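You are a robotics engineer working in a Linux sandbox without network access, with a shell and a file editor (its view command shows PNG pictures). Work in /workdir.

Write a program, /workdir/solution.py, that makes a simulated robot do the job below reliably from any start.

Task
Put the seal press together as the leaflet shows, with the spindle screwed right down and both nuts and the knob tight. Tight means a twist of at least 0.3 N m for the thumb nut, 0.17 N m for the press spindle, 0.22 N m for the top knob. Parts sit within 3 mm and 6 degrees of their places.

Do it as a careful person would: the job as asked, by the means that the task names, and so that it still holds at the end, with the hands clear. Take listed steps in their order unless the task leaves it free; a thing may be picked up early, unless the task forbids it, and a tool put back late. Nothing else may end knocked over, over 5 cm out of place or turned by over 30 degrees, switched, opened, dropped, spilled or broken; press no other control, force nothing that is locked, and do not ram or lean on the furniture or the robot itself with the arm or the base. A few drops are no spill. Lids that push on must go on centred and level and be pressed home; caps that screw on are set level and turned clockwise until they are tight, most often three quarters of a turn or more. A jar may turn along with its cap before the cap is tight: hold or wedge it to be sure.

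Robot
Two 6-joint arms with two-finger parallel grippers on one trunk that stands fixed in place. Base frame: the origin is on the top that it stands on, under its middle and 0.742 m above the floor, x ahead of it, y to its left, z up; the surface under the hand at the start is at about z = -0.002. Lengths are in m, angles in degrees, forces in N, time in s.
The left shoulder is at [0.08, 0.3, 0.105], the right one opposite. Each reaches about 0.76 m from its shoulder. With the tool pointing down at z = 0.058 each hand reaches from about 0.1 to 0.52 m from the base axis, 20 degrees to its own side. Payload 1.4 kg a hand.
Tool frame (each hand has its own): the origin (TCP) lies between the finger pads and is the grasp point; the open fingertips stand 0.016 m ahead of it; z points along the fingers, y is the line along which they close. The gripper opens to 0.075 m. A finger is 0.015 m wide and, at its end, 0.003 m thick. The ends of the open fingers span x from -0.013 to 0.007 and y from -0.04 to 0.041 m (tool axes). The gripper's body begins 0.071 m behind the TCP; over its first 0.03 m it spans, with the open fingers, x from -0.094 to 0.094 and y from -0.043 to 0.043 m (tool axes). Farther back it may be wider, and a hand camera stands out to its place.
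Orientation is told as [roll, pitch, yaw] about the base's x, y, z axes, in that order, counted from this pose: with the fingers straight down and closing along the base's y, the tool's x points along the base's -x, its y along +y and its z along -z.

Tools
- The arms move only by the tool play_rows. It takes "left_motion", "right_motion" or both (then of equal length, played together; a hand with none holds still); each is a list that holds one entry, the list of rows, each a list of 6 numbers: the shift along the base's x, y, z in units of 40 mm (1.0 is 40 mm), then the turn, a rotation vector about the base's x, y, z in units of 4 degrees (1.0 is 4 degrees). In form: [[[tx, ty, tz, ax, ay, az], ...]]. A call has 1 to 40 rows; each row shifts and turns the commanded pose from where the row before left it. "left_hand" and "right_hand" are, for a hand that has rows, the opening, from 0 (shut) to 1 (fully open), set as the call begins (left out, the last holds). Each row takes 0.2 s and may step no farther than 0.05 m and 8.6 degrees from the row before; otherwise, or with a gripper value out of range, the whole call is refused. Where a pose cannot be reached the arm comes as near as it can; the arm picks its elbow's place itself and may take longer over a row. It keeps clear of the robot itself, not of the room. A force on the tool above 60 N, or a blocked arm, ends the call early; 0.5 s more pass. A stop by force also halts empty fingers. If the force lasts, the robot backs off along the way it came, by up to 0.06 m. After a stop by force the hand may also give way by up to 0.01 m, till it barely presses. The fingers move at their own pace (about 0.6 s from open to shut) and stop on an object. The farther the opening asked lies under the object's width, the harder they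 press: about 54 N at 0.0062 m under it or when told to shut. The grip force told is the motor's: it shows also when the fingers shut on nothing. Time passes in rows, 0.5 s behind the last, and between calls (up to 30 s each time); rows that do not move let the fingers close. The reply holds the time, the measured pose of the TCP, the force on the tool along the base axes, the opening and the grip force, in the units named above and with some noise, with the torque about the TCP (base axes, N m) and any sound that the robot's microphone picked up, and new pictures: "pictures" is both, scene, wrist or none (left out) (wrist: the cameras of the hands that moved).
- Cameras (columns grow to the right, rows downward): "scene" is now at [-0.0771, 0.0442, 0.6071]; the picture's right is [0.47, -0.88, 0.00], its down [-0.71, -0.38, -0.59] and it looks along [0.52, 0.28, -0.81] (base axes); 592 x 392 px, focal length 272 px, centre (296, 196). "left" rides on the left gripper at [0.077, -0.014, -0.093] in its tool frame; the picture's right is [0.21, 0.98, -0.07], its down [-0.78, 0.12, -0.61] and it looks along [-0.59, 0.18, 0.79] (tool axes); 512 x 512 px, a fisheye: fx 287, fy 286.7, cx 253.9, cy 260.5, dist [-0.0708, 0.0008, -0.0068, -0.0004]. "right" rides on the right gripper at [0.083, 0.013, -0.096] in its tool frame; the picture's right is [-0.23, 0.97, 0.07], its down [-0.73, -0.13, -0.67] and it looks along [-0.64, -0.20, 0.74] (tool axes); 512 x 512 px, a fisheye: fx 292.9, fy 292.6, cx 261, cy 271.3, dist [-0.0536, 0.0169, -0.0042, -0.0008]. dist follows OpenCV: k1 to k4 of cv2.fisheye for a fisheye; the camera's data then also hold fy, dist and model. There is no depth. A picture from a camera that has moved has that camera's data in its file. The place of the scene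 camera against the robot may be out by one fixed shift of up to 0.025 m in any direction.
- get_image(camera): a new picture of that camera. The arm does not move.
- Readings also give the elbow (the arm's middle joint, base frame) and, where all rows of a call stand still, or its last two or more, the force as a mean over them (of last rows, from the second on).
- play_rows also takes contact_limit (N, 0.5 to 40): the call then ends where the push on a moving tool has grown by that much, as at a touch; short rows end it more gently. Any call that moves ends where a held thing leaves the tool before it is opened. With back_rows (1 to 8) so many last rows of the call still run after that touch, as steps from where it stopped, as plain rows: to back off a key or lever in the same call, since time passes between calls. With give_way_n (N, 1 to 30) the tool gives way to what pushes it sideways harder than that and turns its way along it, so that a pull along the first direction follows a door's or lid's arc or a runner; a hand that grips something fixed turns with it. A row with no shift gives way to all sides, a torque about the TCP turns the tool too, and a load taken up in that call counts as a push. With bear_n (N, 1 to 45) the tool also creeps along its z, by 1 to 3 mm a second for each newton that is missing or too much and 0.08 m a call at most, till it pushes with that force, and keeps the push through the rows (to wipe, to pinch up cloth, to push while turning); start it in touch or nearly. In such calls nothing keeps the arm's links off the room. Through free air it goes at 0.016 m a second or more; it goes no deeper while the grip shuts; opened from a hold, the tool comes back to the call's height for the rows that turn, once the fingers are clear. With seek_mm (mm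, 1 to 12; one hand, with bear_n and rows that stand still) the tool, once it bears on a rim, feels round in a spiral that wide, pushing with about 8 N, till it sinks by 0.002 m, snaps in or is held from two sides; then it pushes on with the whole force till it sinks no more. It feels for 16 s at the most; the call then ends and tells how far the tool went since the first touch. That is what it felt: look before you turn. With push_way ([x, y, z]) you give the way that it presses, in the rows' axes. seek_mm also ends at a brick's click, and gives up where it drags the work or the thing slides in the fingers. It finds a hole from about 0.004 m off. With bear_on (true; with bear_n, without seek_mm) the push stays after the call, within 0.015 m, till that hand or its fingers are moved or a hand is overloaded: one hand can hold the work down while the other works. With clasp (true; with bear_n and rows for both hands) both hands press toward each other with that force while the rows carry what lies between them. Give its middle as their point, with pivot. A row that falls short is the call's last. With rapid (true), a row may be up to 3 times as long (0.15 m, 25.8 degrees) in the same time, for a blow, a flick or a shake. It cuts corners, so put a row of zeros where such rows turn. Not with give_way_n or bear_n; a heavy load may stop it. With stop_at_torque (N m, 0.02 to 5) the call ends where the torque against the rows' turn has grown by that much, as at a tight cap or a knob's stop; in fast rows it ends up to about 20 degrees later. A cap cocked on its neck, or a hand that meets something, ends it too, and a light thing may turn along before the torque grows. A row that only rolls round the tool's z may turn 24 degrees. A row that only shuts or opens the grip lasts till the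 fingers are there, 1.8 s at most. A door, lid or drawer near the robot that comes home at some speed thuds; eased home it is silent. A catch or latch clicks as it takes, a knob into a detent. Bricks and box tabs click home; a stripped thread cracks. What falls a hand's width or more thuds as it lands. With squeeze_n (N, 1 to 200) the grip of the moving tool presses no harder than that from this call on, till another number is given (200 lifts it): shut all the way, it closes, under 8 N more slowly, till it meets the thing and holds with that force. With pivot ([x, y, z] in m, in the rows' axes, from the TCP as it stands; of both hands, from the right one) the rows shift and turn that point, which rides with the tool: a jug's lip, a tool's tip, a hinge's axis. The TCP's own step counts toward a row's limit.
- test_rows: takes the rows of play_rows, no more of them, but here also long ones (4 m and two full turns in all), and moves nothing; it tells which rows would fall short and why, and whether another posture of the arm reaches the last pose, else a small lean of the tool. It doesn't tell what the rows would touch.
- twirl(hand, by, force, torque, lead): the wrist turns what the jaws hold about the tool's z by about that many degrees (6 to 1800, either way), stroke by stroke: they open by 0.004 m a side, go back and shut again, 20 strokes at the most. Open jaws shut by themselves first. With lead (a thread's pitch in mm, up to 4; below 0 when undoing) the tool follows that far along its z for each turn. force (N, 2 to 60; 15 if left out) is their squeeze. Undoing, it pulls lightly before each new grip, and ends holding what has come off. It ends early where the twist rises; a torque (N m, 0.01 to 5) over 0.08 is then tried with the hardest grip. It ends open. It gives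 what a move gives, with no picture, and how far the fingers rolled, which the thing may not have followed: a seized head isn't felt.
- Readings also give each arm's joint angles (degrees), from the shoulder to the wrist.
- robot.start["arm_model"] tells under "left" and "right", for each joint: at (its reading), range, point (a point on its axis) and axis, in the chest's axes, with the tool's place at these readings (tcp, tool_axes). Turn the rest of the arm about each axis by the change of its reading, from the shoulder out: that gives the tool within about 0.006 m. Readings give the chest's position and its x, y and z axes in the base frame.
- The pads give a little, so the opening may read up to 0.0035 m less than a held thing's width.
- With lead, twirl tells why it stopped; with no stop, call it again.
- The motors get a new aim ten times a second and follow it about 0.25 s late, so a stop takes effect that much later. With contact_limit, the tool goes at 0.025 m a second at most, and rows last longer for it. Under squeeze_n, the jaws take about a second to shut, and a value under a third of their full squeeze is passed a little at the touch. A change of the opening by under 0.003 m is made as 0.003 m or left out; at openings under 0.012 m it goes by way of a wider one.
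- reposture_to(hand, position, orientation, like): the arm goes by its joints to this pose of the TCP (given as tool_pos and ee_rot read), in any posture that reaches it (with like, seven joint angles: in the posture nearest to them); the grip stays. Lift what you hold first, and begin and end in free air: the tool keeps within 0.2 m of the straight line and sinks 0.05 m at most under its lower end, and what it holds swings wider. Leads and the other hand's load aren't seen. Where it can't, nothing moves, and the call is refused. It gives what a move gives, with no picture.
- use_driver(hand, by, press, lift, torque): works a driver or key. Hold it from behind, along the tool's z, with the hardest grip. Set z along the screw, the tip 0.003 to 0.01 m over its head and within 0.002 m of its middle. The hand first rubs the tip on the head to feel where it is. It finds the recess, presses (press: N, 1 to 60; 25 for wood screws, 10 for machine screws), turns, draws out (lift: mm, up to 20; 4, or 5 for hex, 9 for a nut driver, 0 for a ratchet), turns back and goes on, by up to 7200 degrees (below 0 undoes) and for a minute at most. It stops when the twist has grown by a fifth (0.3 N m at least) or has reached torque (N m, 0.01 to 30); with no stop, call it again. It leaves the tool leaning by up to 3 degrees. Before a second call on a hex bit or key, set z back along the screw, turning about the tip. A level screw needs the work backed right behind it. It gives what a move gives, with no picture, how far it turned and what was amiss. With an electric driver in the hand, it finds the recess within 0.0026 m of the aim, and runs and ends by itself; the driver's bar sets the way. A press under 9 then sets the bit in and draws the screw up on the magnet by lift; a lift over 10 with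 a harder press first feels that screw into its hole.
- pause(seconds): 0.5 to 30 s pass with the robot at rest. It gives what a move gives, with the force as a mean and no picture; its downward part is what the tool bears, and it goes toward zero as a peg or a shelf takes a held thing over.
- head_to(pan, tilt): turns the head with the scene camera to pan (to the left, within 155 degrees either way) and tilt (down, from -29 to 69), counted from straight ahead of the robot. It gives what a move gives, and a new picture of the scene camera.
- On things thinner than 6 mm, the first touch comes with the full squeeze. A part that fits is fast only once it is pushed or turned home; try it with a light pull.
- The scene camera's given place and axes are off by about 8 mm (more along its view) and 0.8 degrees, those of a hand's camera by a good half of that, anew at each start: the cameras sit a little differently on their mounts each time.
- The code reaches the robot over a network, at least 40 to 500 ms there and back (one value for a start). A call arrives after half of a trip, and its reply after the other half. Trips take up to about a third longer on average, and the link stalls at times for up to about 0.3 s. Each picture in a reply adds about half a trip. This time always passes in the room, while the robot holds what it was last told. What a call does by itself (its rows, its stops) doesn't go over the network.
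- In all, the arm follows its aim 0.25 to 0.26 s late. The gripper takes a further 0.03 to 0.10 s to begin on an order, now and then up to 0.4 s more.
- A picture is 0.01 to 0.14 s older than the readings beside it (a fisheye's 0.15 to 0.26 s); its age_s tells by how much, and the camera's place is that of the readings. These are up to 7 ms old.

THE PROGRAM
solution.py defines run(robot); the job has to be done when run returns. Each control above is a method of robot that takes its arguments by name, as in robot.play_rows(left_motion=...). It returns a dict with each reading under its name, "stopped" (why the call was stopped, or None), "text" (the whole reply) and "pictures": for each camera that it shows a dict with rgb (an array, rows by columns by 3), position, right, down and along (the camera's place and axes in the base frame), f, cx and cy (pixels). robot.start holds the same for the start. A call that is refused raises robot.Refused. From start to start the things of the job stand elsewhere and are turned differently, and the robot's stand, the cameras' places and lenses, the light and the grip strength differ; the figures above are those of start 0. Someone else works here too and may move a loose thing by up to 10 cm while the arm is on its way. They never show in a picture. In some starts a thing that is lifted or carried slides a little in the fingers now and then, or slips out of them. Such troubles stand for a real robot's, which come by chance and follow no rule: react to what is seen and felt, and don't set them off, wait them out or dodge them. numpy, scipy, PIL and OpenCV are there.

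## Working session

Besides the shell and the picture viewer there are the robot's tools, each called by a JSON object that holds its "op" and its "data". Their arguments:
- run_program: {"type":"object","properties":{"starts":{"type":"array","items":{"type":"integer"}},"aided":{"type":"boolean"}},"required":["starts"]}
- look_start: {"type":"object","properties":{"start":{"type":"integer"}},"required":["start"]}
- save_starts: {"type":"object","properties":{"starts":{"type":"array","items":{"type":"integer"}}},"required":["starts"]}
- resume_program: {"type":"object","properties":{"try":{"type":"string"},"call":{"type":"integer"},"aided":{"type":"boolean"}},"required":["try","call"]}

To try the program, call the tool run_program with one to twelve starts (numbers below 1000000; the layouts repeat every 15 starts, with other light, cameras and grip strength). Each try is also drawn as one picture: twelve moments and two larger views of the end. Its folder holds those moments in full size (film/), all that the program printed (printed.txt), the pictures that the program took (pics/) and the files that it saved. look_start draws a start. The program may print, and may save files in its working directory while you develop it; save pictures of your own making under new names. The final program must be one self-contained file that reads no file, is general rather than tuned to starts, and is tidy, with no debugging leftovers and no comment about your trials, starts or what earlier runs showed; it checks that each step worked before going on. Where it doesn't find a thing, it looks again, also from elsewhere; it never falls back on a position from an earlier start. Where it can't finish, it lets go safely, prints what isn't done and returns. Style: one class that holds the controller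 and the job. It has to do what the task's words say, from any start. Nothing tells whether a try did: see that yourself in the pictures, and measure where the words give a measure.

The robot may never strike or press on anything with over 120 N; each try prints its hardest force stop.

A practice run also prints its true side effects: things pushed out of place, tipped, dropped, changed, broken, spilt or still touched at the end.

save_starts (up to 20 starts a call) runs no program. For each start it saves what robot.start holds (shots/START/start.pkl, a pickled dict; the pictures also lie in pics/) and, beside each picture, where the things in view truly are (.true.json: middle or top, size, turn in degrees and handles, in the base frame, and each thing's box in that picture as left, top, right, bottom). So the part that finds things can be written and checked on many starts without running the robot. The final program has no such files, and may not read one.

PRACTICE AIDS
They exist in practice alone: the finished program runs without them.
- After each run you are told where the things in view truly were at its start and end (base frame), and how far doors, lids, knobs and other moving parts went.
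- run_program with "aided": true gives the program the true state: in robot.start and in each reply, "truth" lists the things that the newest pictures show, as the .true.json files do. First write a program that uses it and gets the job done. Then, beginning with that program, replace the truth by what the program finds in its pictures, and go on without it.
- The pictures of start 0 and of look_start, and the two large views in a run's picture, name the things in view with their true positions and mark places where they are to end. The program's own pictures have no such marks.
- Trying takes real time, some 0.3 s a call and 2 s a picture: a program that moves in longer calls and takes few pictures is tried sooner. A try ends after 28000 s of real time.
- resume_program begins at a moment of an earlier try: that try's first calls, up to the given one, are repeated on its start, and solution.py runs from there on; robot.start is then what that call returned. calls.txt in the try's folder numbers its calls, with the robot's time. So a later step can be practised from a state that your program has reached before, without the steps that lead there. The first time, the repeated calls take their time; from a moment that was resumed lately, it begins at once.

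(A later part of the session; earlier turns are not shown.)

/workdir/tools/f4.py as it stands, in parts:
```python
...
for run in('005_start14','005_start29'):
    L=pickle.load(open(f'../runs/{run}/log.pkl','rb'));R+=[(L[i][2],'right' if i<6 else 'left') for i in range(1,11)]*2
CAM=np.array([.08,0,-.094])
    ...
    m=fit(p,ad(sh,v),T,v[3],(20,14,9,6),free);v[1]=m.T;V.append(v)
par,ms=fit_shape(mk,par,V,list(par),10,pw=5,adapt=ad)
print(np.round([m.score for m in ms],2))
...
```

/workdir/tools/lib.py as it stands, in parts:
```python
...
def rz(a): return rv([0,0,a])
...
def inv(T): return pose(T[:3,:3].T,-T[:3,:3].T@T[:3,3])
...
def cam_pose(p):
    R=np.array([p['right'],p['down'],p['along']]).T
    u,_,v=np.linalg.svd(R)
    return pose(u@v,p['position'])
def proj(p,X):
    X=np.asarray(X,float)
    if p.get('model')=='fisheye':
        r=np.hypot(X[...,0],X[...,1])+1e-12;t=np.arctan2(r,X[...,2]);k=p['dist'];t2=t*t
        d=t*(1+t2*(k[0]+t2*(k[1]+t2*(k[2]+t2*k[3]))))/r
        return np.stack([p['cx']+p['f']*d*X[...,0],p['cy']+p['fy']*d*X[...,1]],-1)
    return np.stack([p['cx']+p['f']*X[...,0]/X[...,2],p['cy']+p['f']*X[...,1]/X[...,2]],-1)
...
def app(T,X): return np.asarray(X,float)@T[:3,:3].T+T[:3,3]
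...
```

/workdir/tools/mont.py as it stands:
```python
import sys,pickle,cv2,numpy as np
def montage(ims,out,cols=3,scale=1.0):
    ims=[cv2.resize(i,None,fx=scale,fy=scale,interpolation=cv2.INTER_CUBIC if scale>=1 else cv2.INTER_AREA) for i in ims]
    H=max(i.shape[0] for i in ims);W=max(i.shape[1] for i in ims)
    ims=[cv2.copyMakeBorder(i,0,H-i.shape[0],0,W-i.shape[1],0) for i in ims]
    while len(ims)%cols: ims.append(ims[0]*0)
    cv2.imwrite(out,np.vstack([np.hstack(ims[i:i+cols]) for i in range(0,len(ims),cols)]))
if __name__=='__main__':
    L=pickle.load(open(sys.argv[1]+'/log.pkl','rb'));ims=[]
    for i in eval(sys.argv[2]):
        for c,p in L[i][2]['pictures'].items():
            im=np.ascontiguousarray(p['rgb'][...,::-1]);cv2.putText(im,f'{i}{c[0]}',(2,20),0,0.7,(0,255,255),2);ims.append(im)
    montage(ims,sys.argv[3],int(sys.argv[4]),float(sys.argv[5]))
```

```bash
cd /workdir/tools; sed -i "s/for i in range(1,11)\]\*2/for i in (2,3,4,7,8,9)]/; s/^par=dict(xf.*/par=dict(xf=6.5,zt=13.8,t0=2.8,xb0=-5.3,z1=-12.3,t1=7.4,i1=.6,xb1=-28,z2=-55,t2=25.2,i2=3.8,xb2=-67,xf0=6.6,i0=-.17)/; s/V,list(par),10/V,list(par)[:-1],14/" f4.py; sed -i 's/print(G\[\[60.*$/print(G[60:])/' f4.py; python3 f4.py | grep -v '^ 0\.[0-9][0-9 ] 0\.'
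```

```text
{'xf': (6.36, 0.36), 'zt': (13.61, 0.14), 't0': (2.87, 0.02), 'xb0': (-5.49, 0.36), 'z1': (-12.29, 0.15), 't1': (7.5, 0.05), 'i1': (0.54, 0.03), 'xb1': (-28.15, 0.37), 'z2': (-55.32, 0.16), 't2': (25.36, 0.07), 'i2': (3.98, 0.07), 'xb2': (-68.62, 0.47), 'xf0': (6.56, 0.36)}
[0.94 0.88 0.92 0.78 0.93 0.88 0.92 0.93 0.91 0.9  0.89 0.83 0.93 0.95 0.95 0.82 0.92 0.82 0.93 0.83 0.93 0.88 0.96 0.8  0.93 0.96 0.92 0.9  0.91
[-0.09 -0.38  0.15  0.06  0.1   0.11] [3.95 2.74 4.62 0.26 0.24 0.2 ]
[[ 0.39 -0.95 -4.11 -0.36 -0.32 -0.03]
 [ 0.63 -0.31 -3.98 -0.23 -0.38 -0.02]
 [ 0.09 -1.03 -4.45 -0.38 -0.14 -0.27]
 [ 1.1   0.16 -7.63 -0.13 -0.21 -0.01]
 [ 1.42  0.3  -7.84 -0.09 -0.3   0.01]
 [ 1.65  0.25 -7.99 -0.12 -0.22  0.03]
 [-0.37 -0.87  3.37 -0.2   0.15 -0.  ]
 [ 0.02 -0.87  2.97 -0.22  0.13  0.02]
 [ 0.31 -1.24  1.79 -0.38  0.28 -0.19]
 [ 0.07  3.25  1.87  0.18  0.57 -0.06]
 [ 0.58  3.52  1.22  0.28  0.58  0.18]
 [ 0.37  3.74  1.66  0.21  0.5   0.15]]Traceback (most recent call last):
  File "/workdir/tools/f4.py", line 29, in <module>
    montage([draw(V[i][0],[ms[i]],2) for i in(1,62,85,89)],'../tmp/a.png',2,.8)
                  ~^^^
IndexError: list index out of range
```

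```bash
cd /workdir
mkdir -p src; cat > src/10_geometry.py <<'E'
"""Puts the seal press together: counter die, sleeves, die plate, bridge, nuts, spindle, fly arm, knob.

Every thing is a few convex solids whose outline is fitted to the pictures. All fits feed one
least-squares estimate of the arms' errors, the cameras' mounts, the size of the kit and the places of
the things. The arms are soft, so touch is read from how far the hand stays behind its aim.
"""
from itertools import product
from types import SimpleNamespace as Record

import cv2
import numpy as np
from scipy.spatial import ConvexHull
from scipy.spatial.transform import Rotation

MM = 1e-3
DEG = np.pi / 180
HANDS = ("left", "right")
X, Y, Z = np.eye(3)


# ---------------------------------------------------------------- poses and cameras

def pose(rotation=np.eye(3), position=(0, 0, 0)):
    """Homogeneous transforms; like the other helpers here it also takes stacks."""
    rotation, position = np.asarray(rotation, float), np.asarray(position, float)
    result = np.zeros(np.broadcast_shapes(rotation.shape[:-2], position.shape[:-1]) + (4, 4))
    result[..., :3, :3], result[..., :3, 3], result[..., 3, 3] = rotation, position, 1
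    return result


def shift(x=0, y=0, z=0):
    return pose(position=np.stack(np.broadcast_arrays(x, y, z), -1))


def turn(axis, angle=1.0):
    vectors = np.asarray(angle, float)[..., None] * axis
    return pose(Rotation.from_rotvec(vectors.reshape(-1, 3)).as_matrix().reshape(vectors.shape + (3,)))


def inverse(frame):
    back = np.swapaxes(frame[..., :3, :3], -1, -2)
    return pose(back, -(back @ frame[..., :3, 3:])[..., 0])


def carry(frame, points):
    """Points given in a frame, in the axes in which that frame is given."""
    origin = frame[:3, 3] if frame.ndim == 2 else frame[..., None, :3, 3]
    return np.asarray(points, float) @ np.swapaxes(frame[..., :3, :3], -1, -2) + origin


def nudge(frame, step):
    return frame @ shift(*step[:3]) @ turn(step[3:])


def gap(first, second):
    """The step, in the first frame's axes, that nudges it onto the second."""
    change = inverse(first) @ second
    return np.concatenate([change[..., :3, 3], Rotation.from_matrix(change[..., :3, :3]).as_rotvec()], -1)


def norm(vectors):
    return np.sqrt((np.asarray(vectors) ** 2).sum(-1))


def unit(vectors):
    return vectors / (norm(vectors)[..., None] + 1e-15)


def heading(vector):
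    return np.arctan2(vector[..., 1], vector[..., 0])


def wrap(angle, period=2 * np.pi):
    return (angle + period / 2) % period - period / 2


def rescaled(frame, factor):
    return pose(frame[..., :3, :3], frame[..., :3, 3] * factor)


DOWN = turn(Y, np.pi)


def lens_gain(picture, angle):
    return np.polyval([*picture["dist"][::-1], 1], np.minimum(angle ** 2, 1.7))


def project(picture, points):
    """Pixels of points that are given in the camera's axes."""
    if picture.get("model") == "fisheye":
        radius = norm(points[..., :2]) + 1e-12
        angle = np.arctan2(radius, points[..., 2])
        gain = angle * lens_gain(picture, angle) / radius
    else:
        gain = 1 / np.maximum(points[..., 2], 0.02)
    focus = np.array([picture["f"], picture.get("fy", picture["f"])])
    return points[..., :2] * gain[..., None] * focus + [picture["cx"] - 0.5, picture["cy"] - 0.5]


def sample(image, pixels):
    pixels = np.asarray(pixels, np.float32)
    return cv2.remap(image, pixels[..., 0], pixels[..., 1], cv2.INTER_LINEAR, borderMode=cv2.BORDER_REPLICATE)


E
cat > src/20_shapes.py <<'E'
# ---------------------------------------------------------------- shapes (in mm, for a kit of size 1)

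def solid(paint, corners, spacing=2.2):
    """A convex solid with its faces' planes and with points strung along its edges."""
    corners = np.asarray(corners, float) * MM
    hull = ConvexHull(corners, qhull_options="Qt C-1e-9")
    planes, face = np.unique(hull.equations.round(7), axis=0, return_inverse=True)
    face = face.ravel()
    marks = []
    for (index, triangle), side in product(enumerate(hull.simplices), range(3)):
        faces = face[index], face[hull.neighbors[index, side]]
        if faces[0] < faces[1]:
            start, end = corners[np.delete(triangle, side)]
            count = int(norm(end - start) / (spacing * MM)) + 1
            run = (end - start) / count
            marks += [[*(start + run * (step + 0.5)), *run, *faces] for step in range(count)]
    marks = np.array(marks)
    middle = corners.mean(0)
    return Record(paint=paint, corners=corners, middle=middle, radius=norm(corners - middle).max(), planes=planes,
                  points=marks[:, :3], runs=marks[:, 3:6], faces=marks[:, 6:].astype(int))


def lathe(paint, profile, x=0, y=0, sides=24):
    angles = np.arange(sides) * 2 * np.pi / sides
    gain = 3 / (2 + np.cos(np.pi / sides))
    return solid(paint, [[x + gain * r * np.cos(a), y + gain * r * np.sin(a), z] for r, z in profile for a in angles])


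def disc(paint, radius, z, x=0, y=0, sides=24):
    return lathe(paint, [(radius, z - 0.05), (radius, z + 0.05)], x, y, sides)


def box(paint, length, width, low, high, x=0, y=0, spacing=2.2):
    return solid(paint, list(product((x - length / 2, x + length / 2), (y - width / 2, y + width / 2), (low, high))),
                 spacing)


def moved(shape, frame):
    result = []
    for part in shape:
        normals = part.planes[:, :3] @ frame[:3, :3].T
        result.append(Record(paint=part.paint, corners=carry(frame, part.corners), middle=carry(frame, part.middle),
                             radius=part.radius, planes=np.c_[normals, part.planes[:, 3] - normals @ frame[:3, 3]],
                             points=carry(frame, part.points), runs=part.runs @ frame[:3, :3].T, faces=part.faces))
    return result


def finger(side):
    cuts = [[(x, side * y, z) for x in (6.5, back) for y in (inner, outer)] for z, back, inner, outer in
            ((13.6, -5.5, -0.17, 2.87), (-12.3, -28.2, 0.54, 7.5), (-55.3, -68.6, 4, 25.4), (-66, -68.6, 4, 25.4))]
    return [solid("finger", cuts[0] + cuts[1]), solid("finger", cuts[1] + cuts[2] + cuts[3])]


POSTS = (-62, 62)
BALL = [(15 * np.sin(a), 13.5 - 13.7 * np.cos(a)) for a in (np.arange(8) + 0.5) * np.pi / 8]
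FINGERS = {side: finger(side) for side in (-1, 1)}
SHAPES = {
    "base": [box("green", 219.2, 89.2, 0, 13.5), disc("steel", 27.9, 20.7, sides=36), disc("green", 20.6, 20.8, sides=36),
             *(disc("steel", 5.4, 18.3, x, y, 12) for x in (-98, 98) for y in (-32, 32)),
             *(lathe("steel", [(6.9, 18), (6.9, 81.9), (5.9, 82.9)], x, sides=16) for x in POSTS),
             *(lathe("steel", [(3.9, 82.9), (3.9, 106.8), (3.1, 107.6)], x, sides=16) for x in POSTS)],
    "die": [lathe("copper", [(19.5, 0), (20, 1), (20, 17.2), (19.2, 18)], sides=32)],
    "sleeve": [lathe("red", [(12.5, 0), (12.5, 34)]), disc("hole", 7.5, 34)],
    "plate": [box("steel", 156, 41.2, 14.3, 28.3), lathe("black", [(10.9, 28.3), (10.9, 34)]),
              lathe("brass", [(19.8, 0), (19.8, 14.3)]), *(disc("hole", 7.8, 28.3, x) for x in POSTS)],
    "bridge": [box("green", 156, 35.7, 0, 18.1), lathe("brass", [(14.9, 18.1), (14.9, 22.3)]), disc("hole", 8.6, 22.3),
               *(disc("hole", 4.8, 18.1, x, sides=12) for x in POSTS)],
    "nut": [lathe("brass", [(12.5, 0), (13.2, 1), (13.2, 10.1), (8.9, 15), (4.4, 16)])],
    "spindle": [lathe("steel", [(14.5, 25), (15.5, 26), (15.5, 45), (14.5, 46)]), lathe("steel", [(7.3, 0), (7.3, 25)], sides=16),
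                box("steel", 12, 12, 46, 56.5), lathe("steel", [(3.9, 56.5), (3.9, 66.5)], sides=12)],
    "fly arm": [box("black", 146, 14.7, 8.8, 18.2), box("black", 24.4, 24.4, 8.6, 18.4),
                *(lathe("brass", BALL, x, sides=18) for x in (-82, 82))],
    "knob": [lathe("black", [(11.2, 9), (14.5, 12), (14.5, 24), (12, 26.5), (6, 28.3)]), lathe("black", [(10.2, 0), (10.2, 9)])],
    "block": [box("wood", 60, 60, 0, 35.4)],
}
ROUND = ("die", "sleeve", "nut", "knob", "spindle")


E
cat > src/30_fit.py <<'E'
# ---------------------------------------------------------------- fitting outlines

def cast(shape, eye, ways):
    """How far each ray goes, and which solid it meets first (-1 for none)."""
    depth, which = np.full(len(ways), np.inf), np.full(len(ways), -1)
    for index, part in enumerate(shape):
        towards = part.middle - eye
        near = np.flatnonzero(towards @ towards - (ways @ towards) ** 2 < part.radius ** 2)
        slope = ways[near] @ part.planes[:, :3].T + 1e-12
        reach = -(part.planes[:, :3] @ eye + part.planes[:, 3]) / slope
        enter = np.where(slope < 0, reach, 0).max(1)
        hit = (enter < np.where(slope > 0, reach, np.inf).min(1)) & (enter < depth[near])
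        depth[near[hit]], which[near[hit]] = enter[hit], index
    return depth, which


def outline(shape, eye):
    """Visible points where the paint changes, with the outline's run and outward way there."""
    rims = []
    for index, part in enumerate(shape):
        front = (part.planes[:, :3] @ eye + part.planes[:, 3] > 0)[part.faces]
        rim = front[:, 0] != front[:, 1]
        rims.append((part.points[rim], part.runs[rim], np.full(rim.sum(), index)))
    points, runs, owner = map(np.concatenate, zip(*rims))
    outward = unit(np.cross(runs, points - eye))
    outward *= np.sign(((points - np.array([part.middle for part in shape])[owner]) * outward).sum(1))[:, None]
    sights = np.vstack([points + 0.4 * MM * outward, points - 0.2 * MM * outward]) - eye
    depth, which = (values.reshape(2, -1) for values in cast(shape, eye, unit(sights)))
    paints = np.array([part.paint for part in shape] + [""])
    seen = (depth[0] > norm(points - eye) - 1.2 * MM) & (paints[which[0]] != paints[owner]) & (which[1] == owner)
    return points[seen], runs[seen], outward[seen], owner[seen]


def find_edges(picture, shape, frame, reach, free):
    """For each point of the outline, the likeliest edge in the picture within reach (pixels)."""
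    points, runs, outward, owner = outline(shape, inverse(frame)[:3, 3])
    if len(points) < 6:
        return None
    pixels, ahead, beside = project(picture, carry(frame, [points, points + runs / 10, points + 0.1 * MM * outward]))
    along = unit(ahead - pixels)
    across = along[:, ::-1] * [1, -1]
    gain = ((beside - pixels) * across).sum(1) / (0.1 * MM)
    length = np.minimum(10 * norm(ahead - pixels), 4)
    keep = (sample(free, pixels[None])[0] > 0) & (length > 0.15)
    if keep.sum() < 6:
        return None
    shown = length[keep].sum() / length.sum()
    points, outward, owner, pixels, along, across, gain, length = (
        values[keep] for values in (points, outward, owner, pixels, along, across, gain, length))
    steps = np.arange(-np.ceil(reach) - 1.5, np.ceil(reach) + 1.6, 0.5)
    line = pixels[:, None] + steps[:, None] * across[:, None]
    profile = sum(sample(picture["light"], line + side * along[:, None]) for side in (-1, 0, 1)) / 3
    slope = norm(profile[:, 2:] - profile[:, :-2])
    tone = 160 * np.sqrt(profile + 0.01)
    peak = (slope[:, 1:-1] >= slope[:, :-2]) & (slope[:, 1:-1] > slope[:, 2:]) & (sample(free, line)[:, 2:-2] > 0)
    strength = norm(tone[:, 3:-1] - tone[:, 1:-3]) * peak
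    steps = steps[2:-2]
    rows, best = np.arange(len(pixels)), (strength ** 0.7 * np.exp(-(steps / reach) ** 2)).argmax(1)
    before, top, after = (slope[rows, best + step] for step in range(3))
    offset = steps[best] + np.clip(0.25 * (before - after) / np.minimum(before - 2 * top + after, -1e-9), -0.25, 0.25)
    return Record(pixels=pixels, owner=owner, length=length, shown=shown, offset=offset,
                  weight=length * np.clip((strength[rows, best] - 3) / 9, 0, 1),
                  slopes=np.c_[outward, np.cross(points, outward)] * gain[:, None])


def fit_outline(picture, shape, start, spread, reaches, free, prior=None):
    """Moves a shape, given in the camera's axes, onto its edges. spread is the doubt about the prior pose."""
    prior = start if prior is None else prior
    belief = np.diag(np.asarray(spread, float) ** -2) if np.ndim(spread) == 1 else np.linalg.inv(spread)
    frame, edges = start, None
    for reach in reaches:
        edges = find_edges(picture, shape, frame, reach, free)
        if edges is None:
            return None
        pull = belief @ gap(prior, frame)
        edges.miss = edges.offset
        for width in np.linspace(reach / 2, max(reach / 6, 0.45), 5):
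            weight = edges.weight / 3 / (1 + (edges.miss / width) ** 2 / 2) ** 2 / max(width, 1.0) ** 2
            edges.knowledge = edges.slopes.T @ (edges.slopes * weight[:, None])
            step = np.linalg.solve(edges.knowledge + belief, edges.slopes.T @ (weight * edges.offset) - pull)
            edges.miss = edges.offset - edges.slopes @ step
        frame = nudge(frame, step)
    edges.frame = frame
    edges.support = edges.weight * np.exp(-edges.miss ** 2 / 2)
    edges.score = edges.support.sum() / edges.length.sum()
    return edges


def blot(mask, picture, shape, frame, rim=3, value=0):
    """Paints a shape, given in the camera's axes, into a mask."""
    for part in shape:
        points = carry(frame, np.vstack([part.corners, part.points[::3]]))
        points = points[points[:, 2] > 0.005]
        if len(points) > 2:
            hull = cv2.convexHull(project(picture, points).round().astype(np.int32))
            cv2.fillConvexPoly(mask, hull, value)
            if rim:
                cv2.polylines(mask, [hull], True, value, 2 * rim)
    return mask


E
cd tools; python3 - <<'E'
from vis import *
from mont import montage
import json
ims=[]
for s in (0,6,7,10,5,8):
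    d=pickle.load(open(f'../shots/{s}/start.pkl','rb'));p=d['pictures']['scene']
    X,Y=np.meshgrid(np.arange(1.1,-.4,-.003),np.arange(.9,-.9,-.003),indexing='ij');P=app(inv(cam_pose(p)),np.stack([X,Y,0*X],-1));P[...,2]=np.maximum(P[...,2],.01)
    uv=proj(p,P).astype(np.float32);im=cv2.remap(p['rgb'],uv[...,0],uv[...,1],cv2.INTER_LINEAR)[...,::-1].copy()
    t=[t for t in json.load(open(f'../shots/{s}/pics/000_scene.true.json'))['things'] if t['name']=='leaflet'][0]
    c=app(pose(rz(np.radians(t['yaw'])),t['centre']),np.array([[1,1,0],[1,-1,0],[-1,-1,0],[-1,1,0]])*t['size']/2)
    cv2.polylines(im,[np.c_[(.9-c[:,1])/.003,(1.1-c[:,0])/.003].astype(np.int32)],True,(255,0,255));ims.append(im)
montage(ims,'../tmp/a.png',3)
E
```

```text
(no output)
```

View /workdir/tmp/a.png

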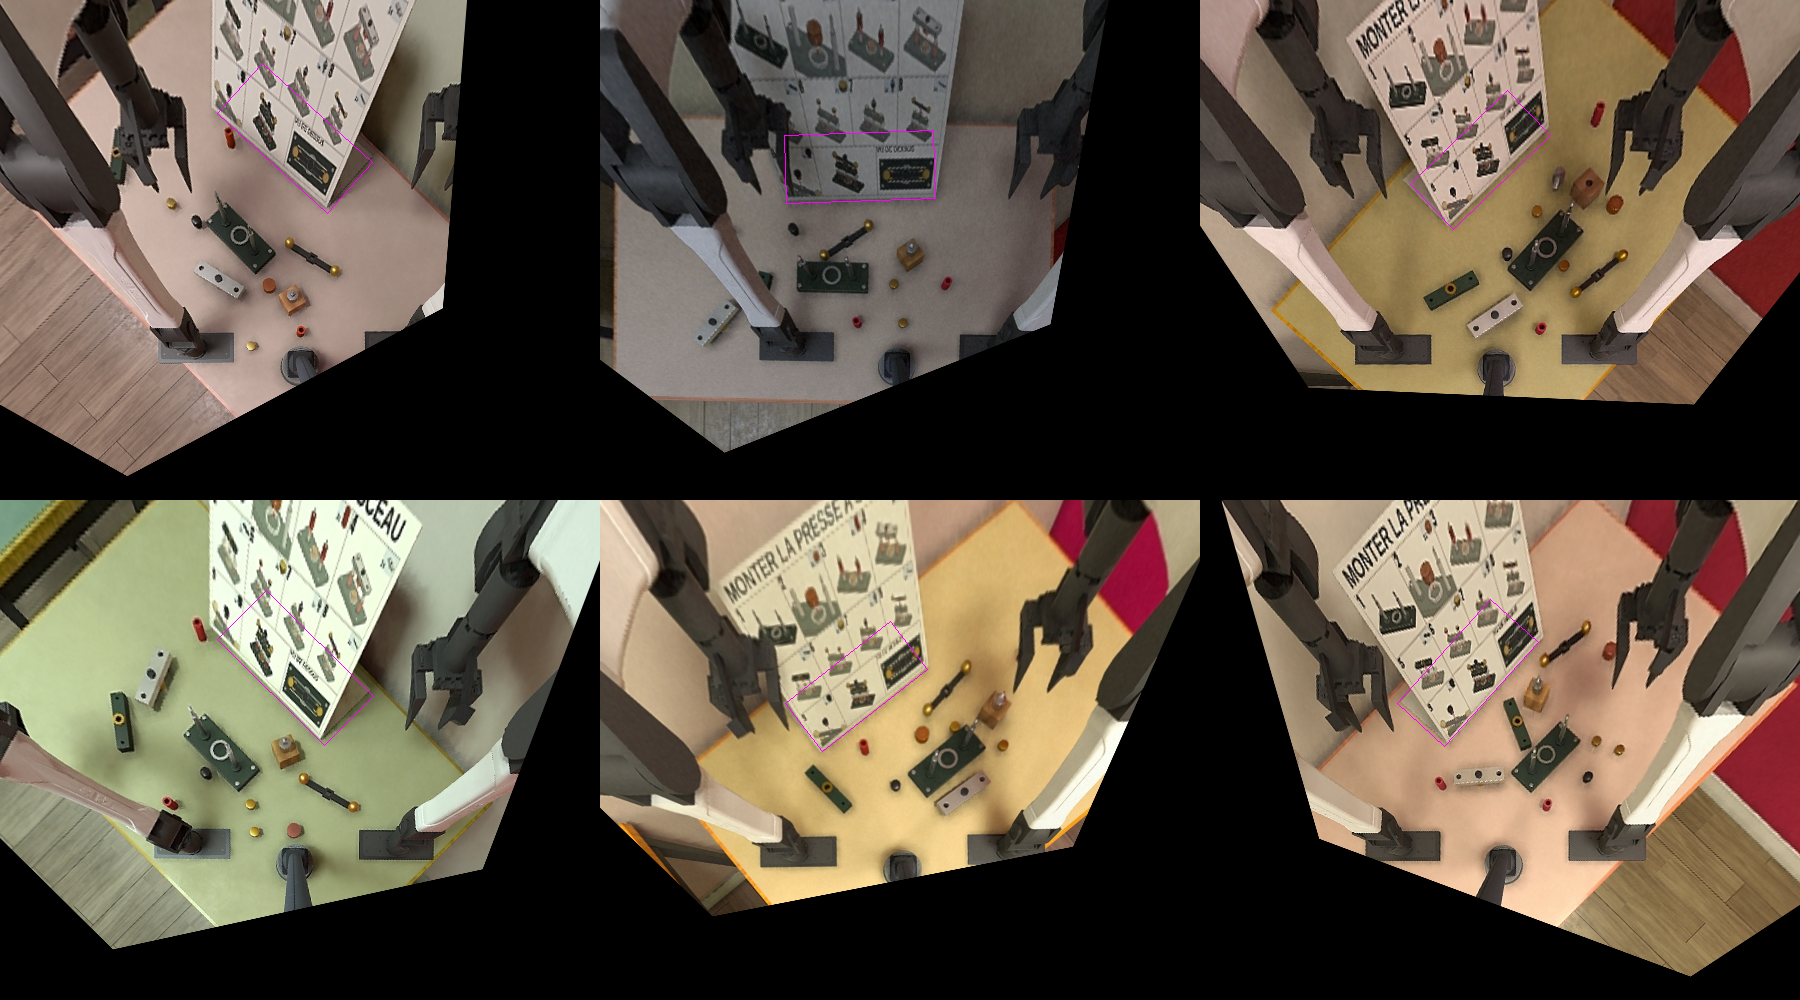

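```bash
cd /workdir && ls -la . src tools runs
```

```text
.:
total 48
drwxr-xr-x  9 agent agent 4096 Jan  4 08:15 .
drwxr-xr-x 22 root  root  4096 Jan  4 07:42 ..
drwxr-xr-x  2 agent agent 4096 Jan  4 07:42 pics
drwxr-xr-x  6 agent agent 4096 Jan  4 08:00 runs
drwxr-xr-x 32 agent agent 4096 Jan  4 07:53 shots
-rw-r--r--  1 agent agent 7236 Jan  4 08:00 solution.py
drwxr-xr-x  2 agent agent 4096 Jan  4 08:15 src
drwxr-xr-x  3 agent agent 4096 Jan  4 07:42 start0
drwxr-xr-x  2 agent agent 4096 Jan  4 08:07 tmp
drwxr-xr-x  2 agent agent 4096 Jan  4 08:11 tools

runs:
total 24
drwxr-xr-x 6 agent agent 4096 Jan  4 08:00 .
drwxr-xr-x 9 agent agent 4096 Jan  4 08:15 ..
drwxr-xr-x 3 agent agent 4096 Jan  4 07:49 002_start1
drwxr-xr-x 4 agent agent 4096 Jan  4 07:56 004_start0
drwxr-xr-x 4 agent agent 4096 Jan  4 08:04 005_start14
drwxr-xr-x 4 agent agent 4096 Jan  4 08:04 005_start29

src:
total 28
drwxr-xr-x 2 agent agent 4096 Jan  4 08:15 .
drwxr-xr-x 9 agent agent 4096 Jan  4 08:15 ..
-rw-r--r-- 1 agent agent 3441 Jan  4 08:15 10_geometry.py
-rw-r--r-- 1 agent agent 4442 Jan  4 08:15 20_shapes.py
-rw-r--r-- 1 agent agent 5513 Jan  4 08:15 30_fit.py

tools:
total 80
drwxr-xr-x 2 agent agent 4096 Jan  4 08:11 .
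drwxr-xr-x 9 agent agent 4096 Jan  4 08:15 ..
-rw-r--r-- 1 agent agent 1976 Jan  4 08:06 cal1.py
-rw-r--r-- 1 agent agent 3396 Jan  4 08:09 cal2.py
-rw-r--r-- 1 agent agent 2588 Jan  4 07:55 e1.py
-rw-r--r-- 1 agent agent 2409 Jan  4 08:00 e2.py
-rw-r--r-- 1 agent agent 1667 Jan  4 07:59 f1.py
-rw-r--r-- 1 agent agent 1961 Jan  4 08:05 f2.py
-rw-r--r-- 1 agent agent 2444 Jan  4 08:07 f3.py
-rw-r--r-- 1 agent agent 1655 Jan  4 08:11 f4.py
-rw-r--r-- 1 agent agent  628 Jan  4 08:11 f5.py
-rw-r--r-- 1 agent agent 1198 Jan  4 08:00 fb.py
-rw-r--r-- 1 agent agent 4827 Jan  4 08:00 lib.py
-rw-r--r-- 1 agent agent  832 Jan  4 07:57 mont.py
-rw-r--r-- 1 agent agent 2729 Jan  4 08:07 shapes.py
-rw-r--r-- 1 agent agent  891 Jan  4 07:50 tab.py
-rw-r--r-- 1 agent agent 7902 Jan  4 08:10 vis.py
-rw-r--r-- 1 agent agent  629 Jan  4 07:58 zoom.py
```

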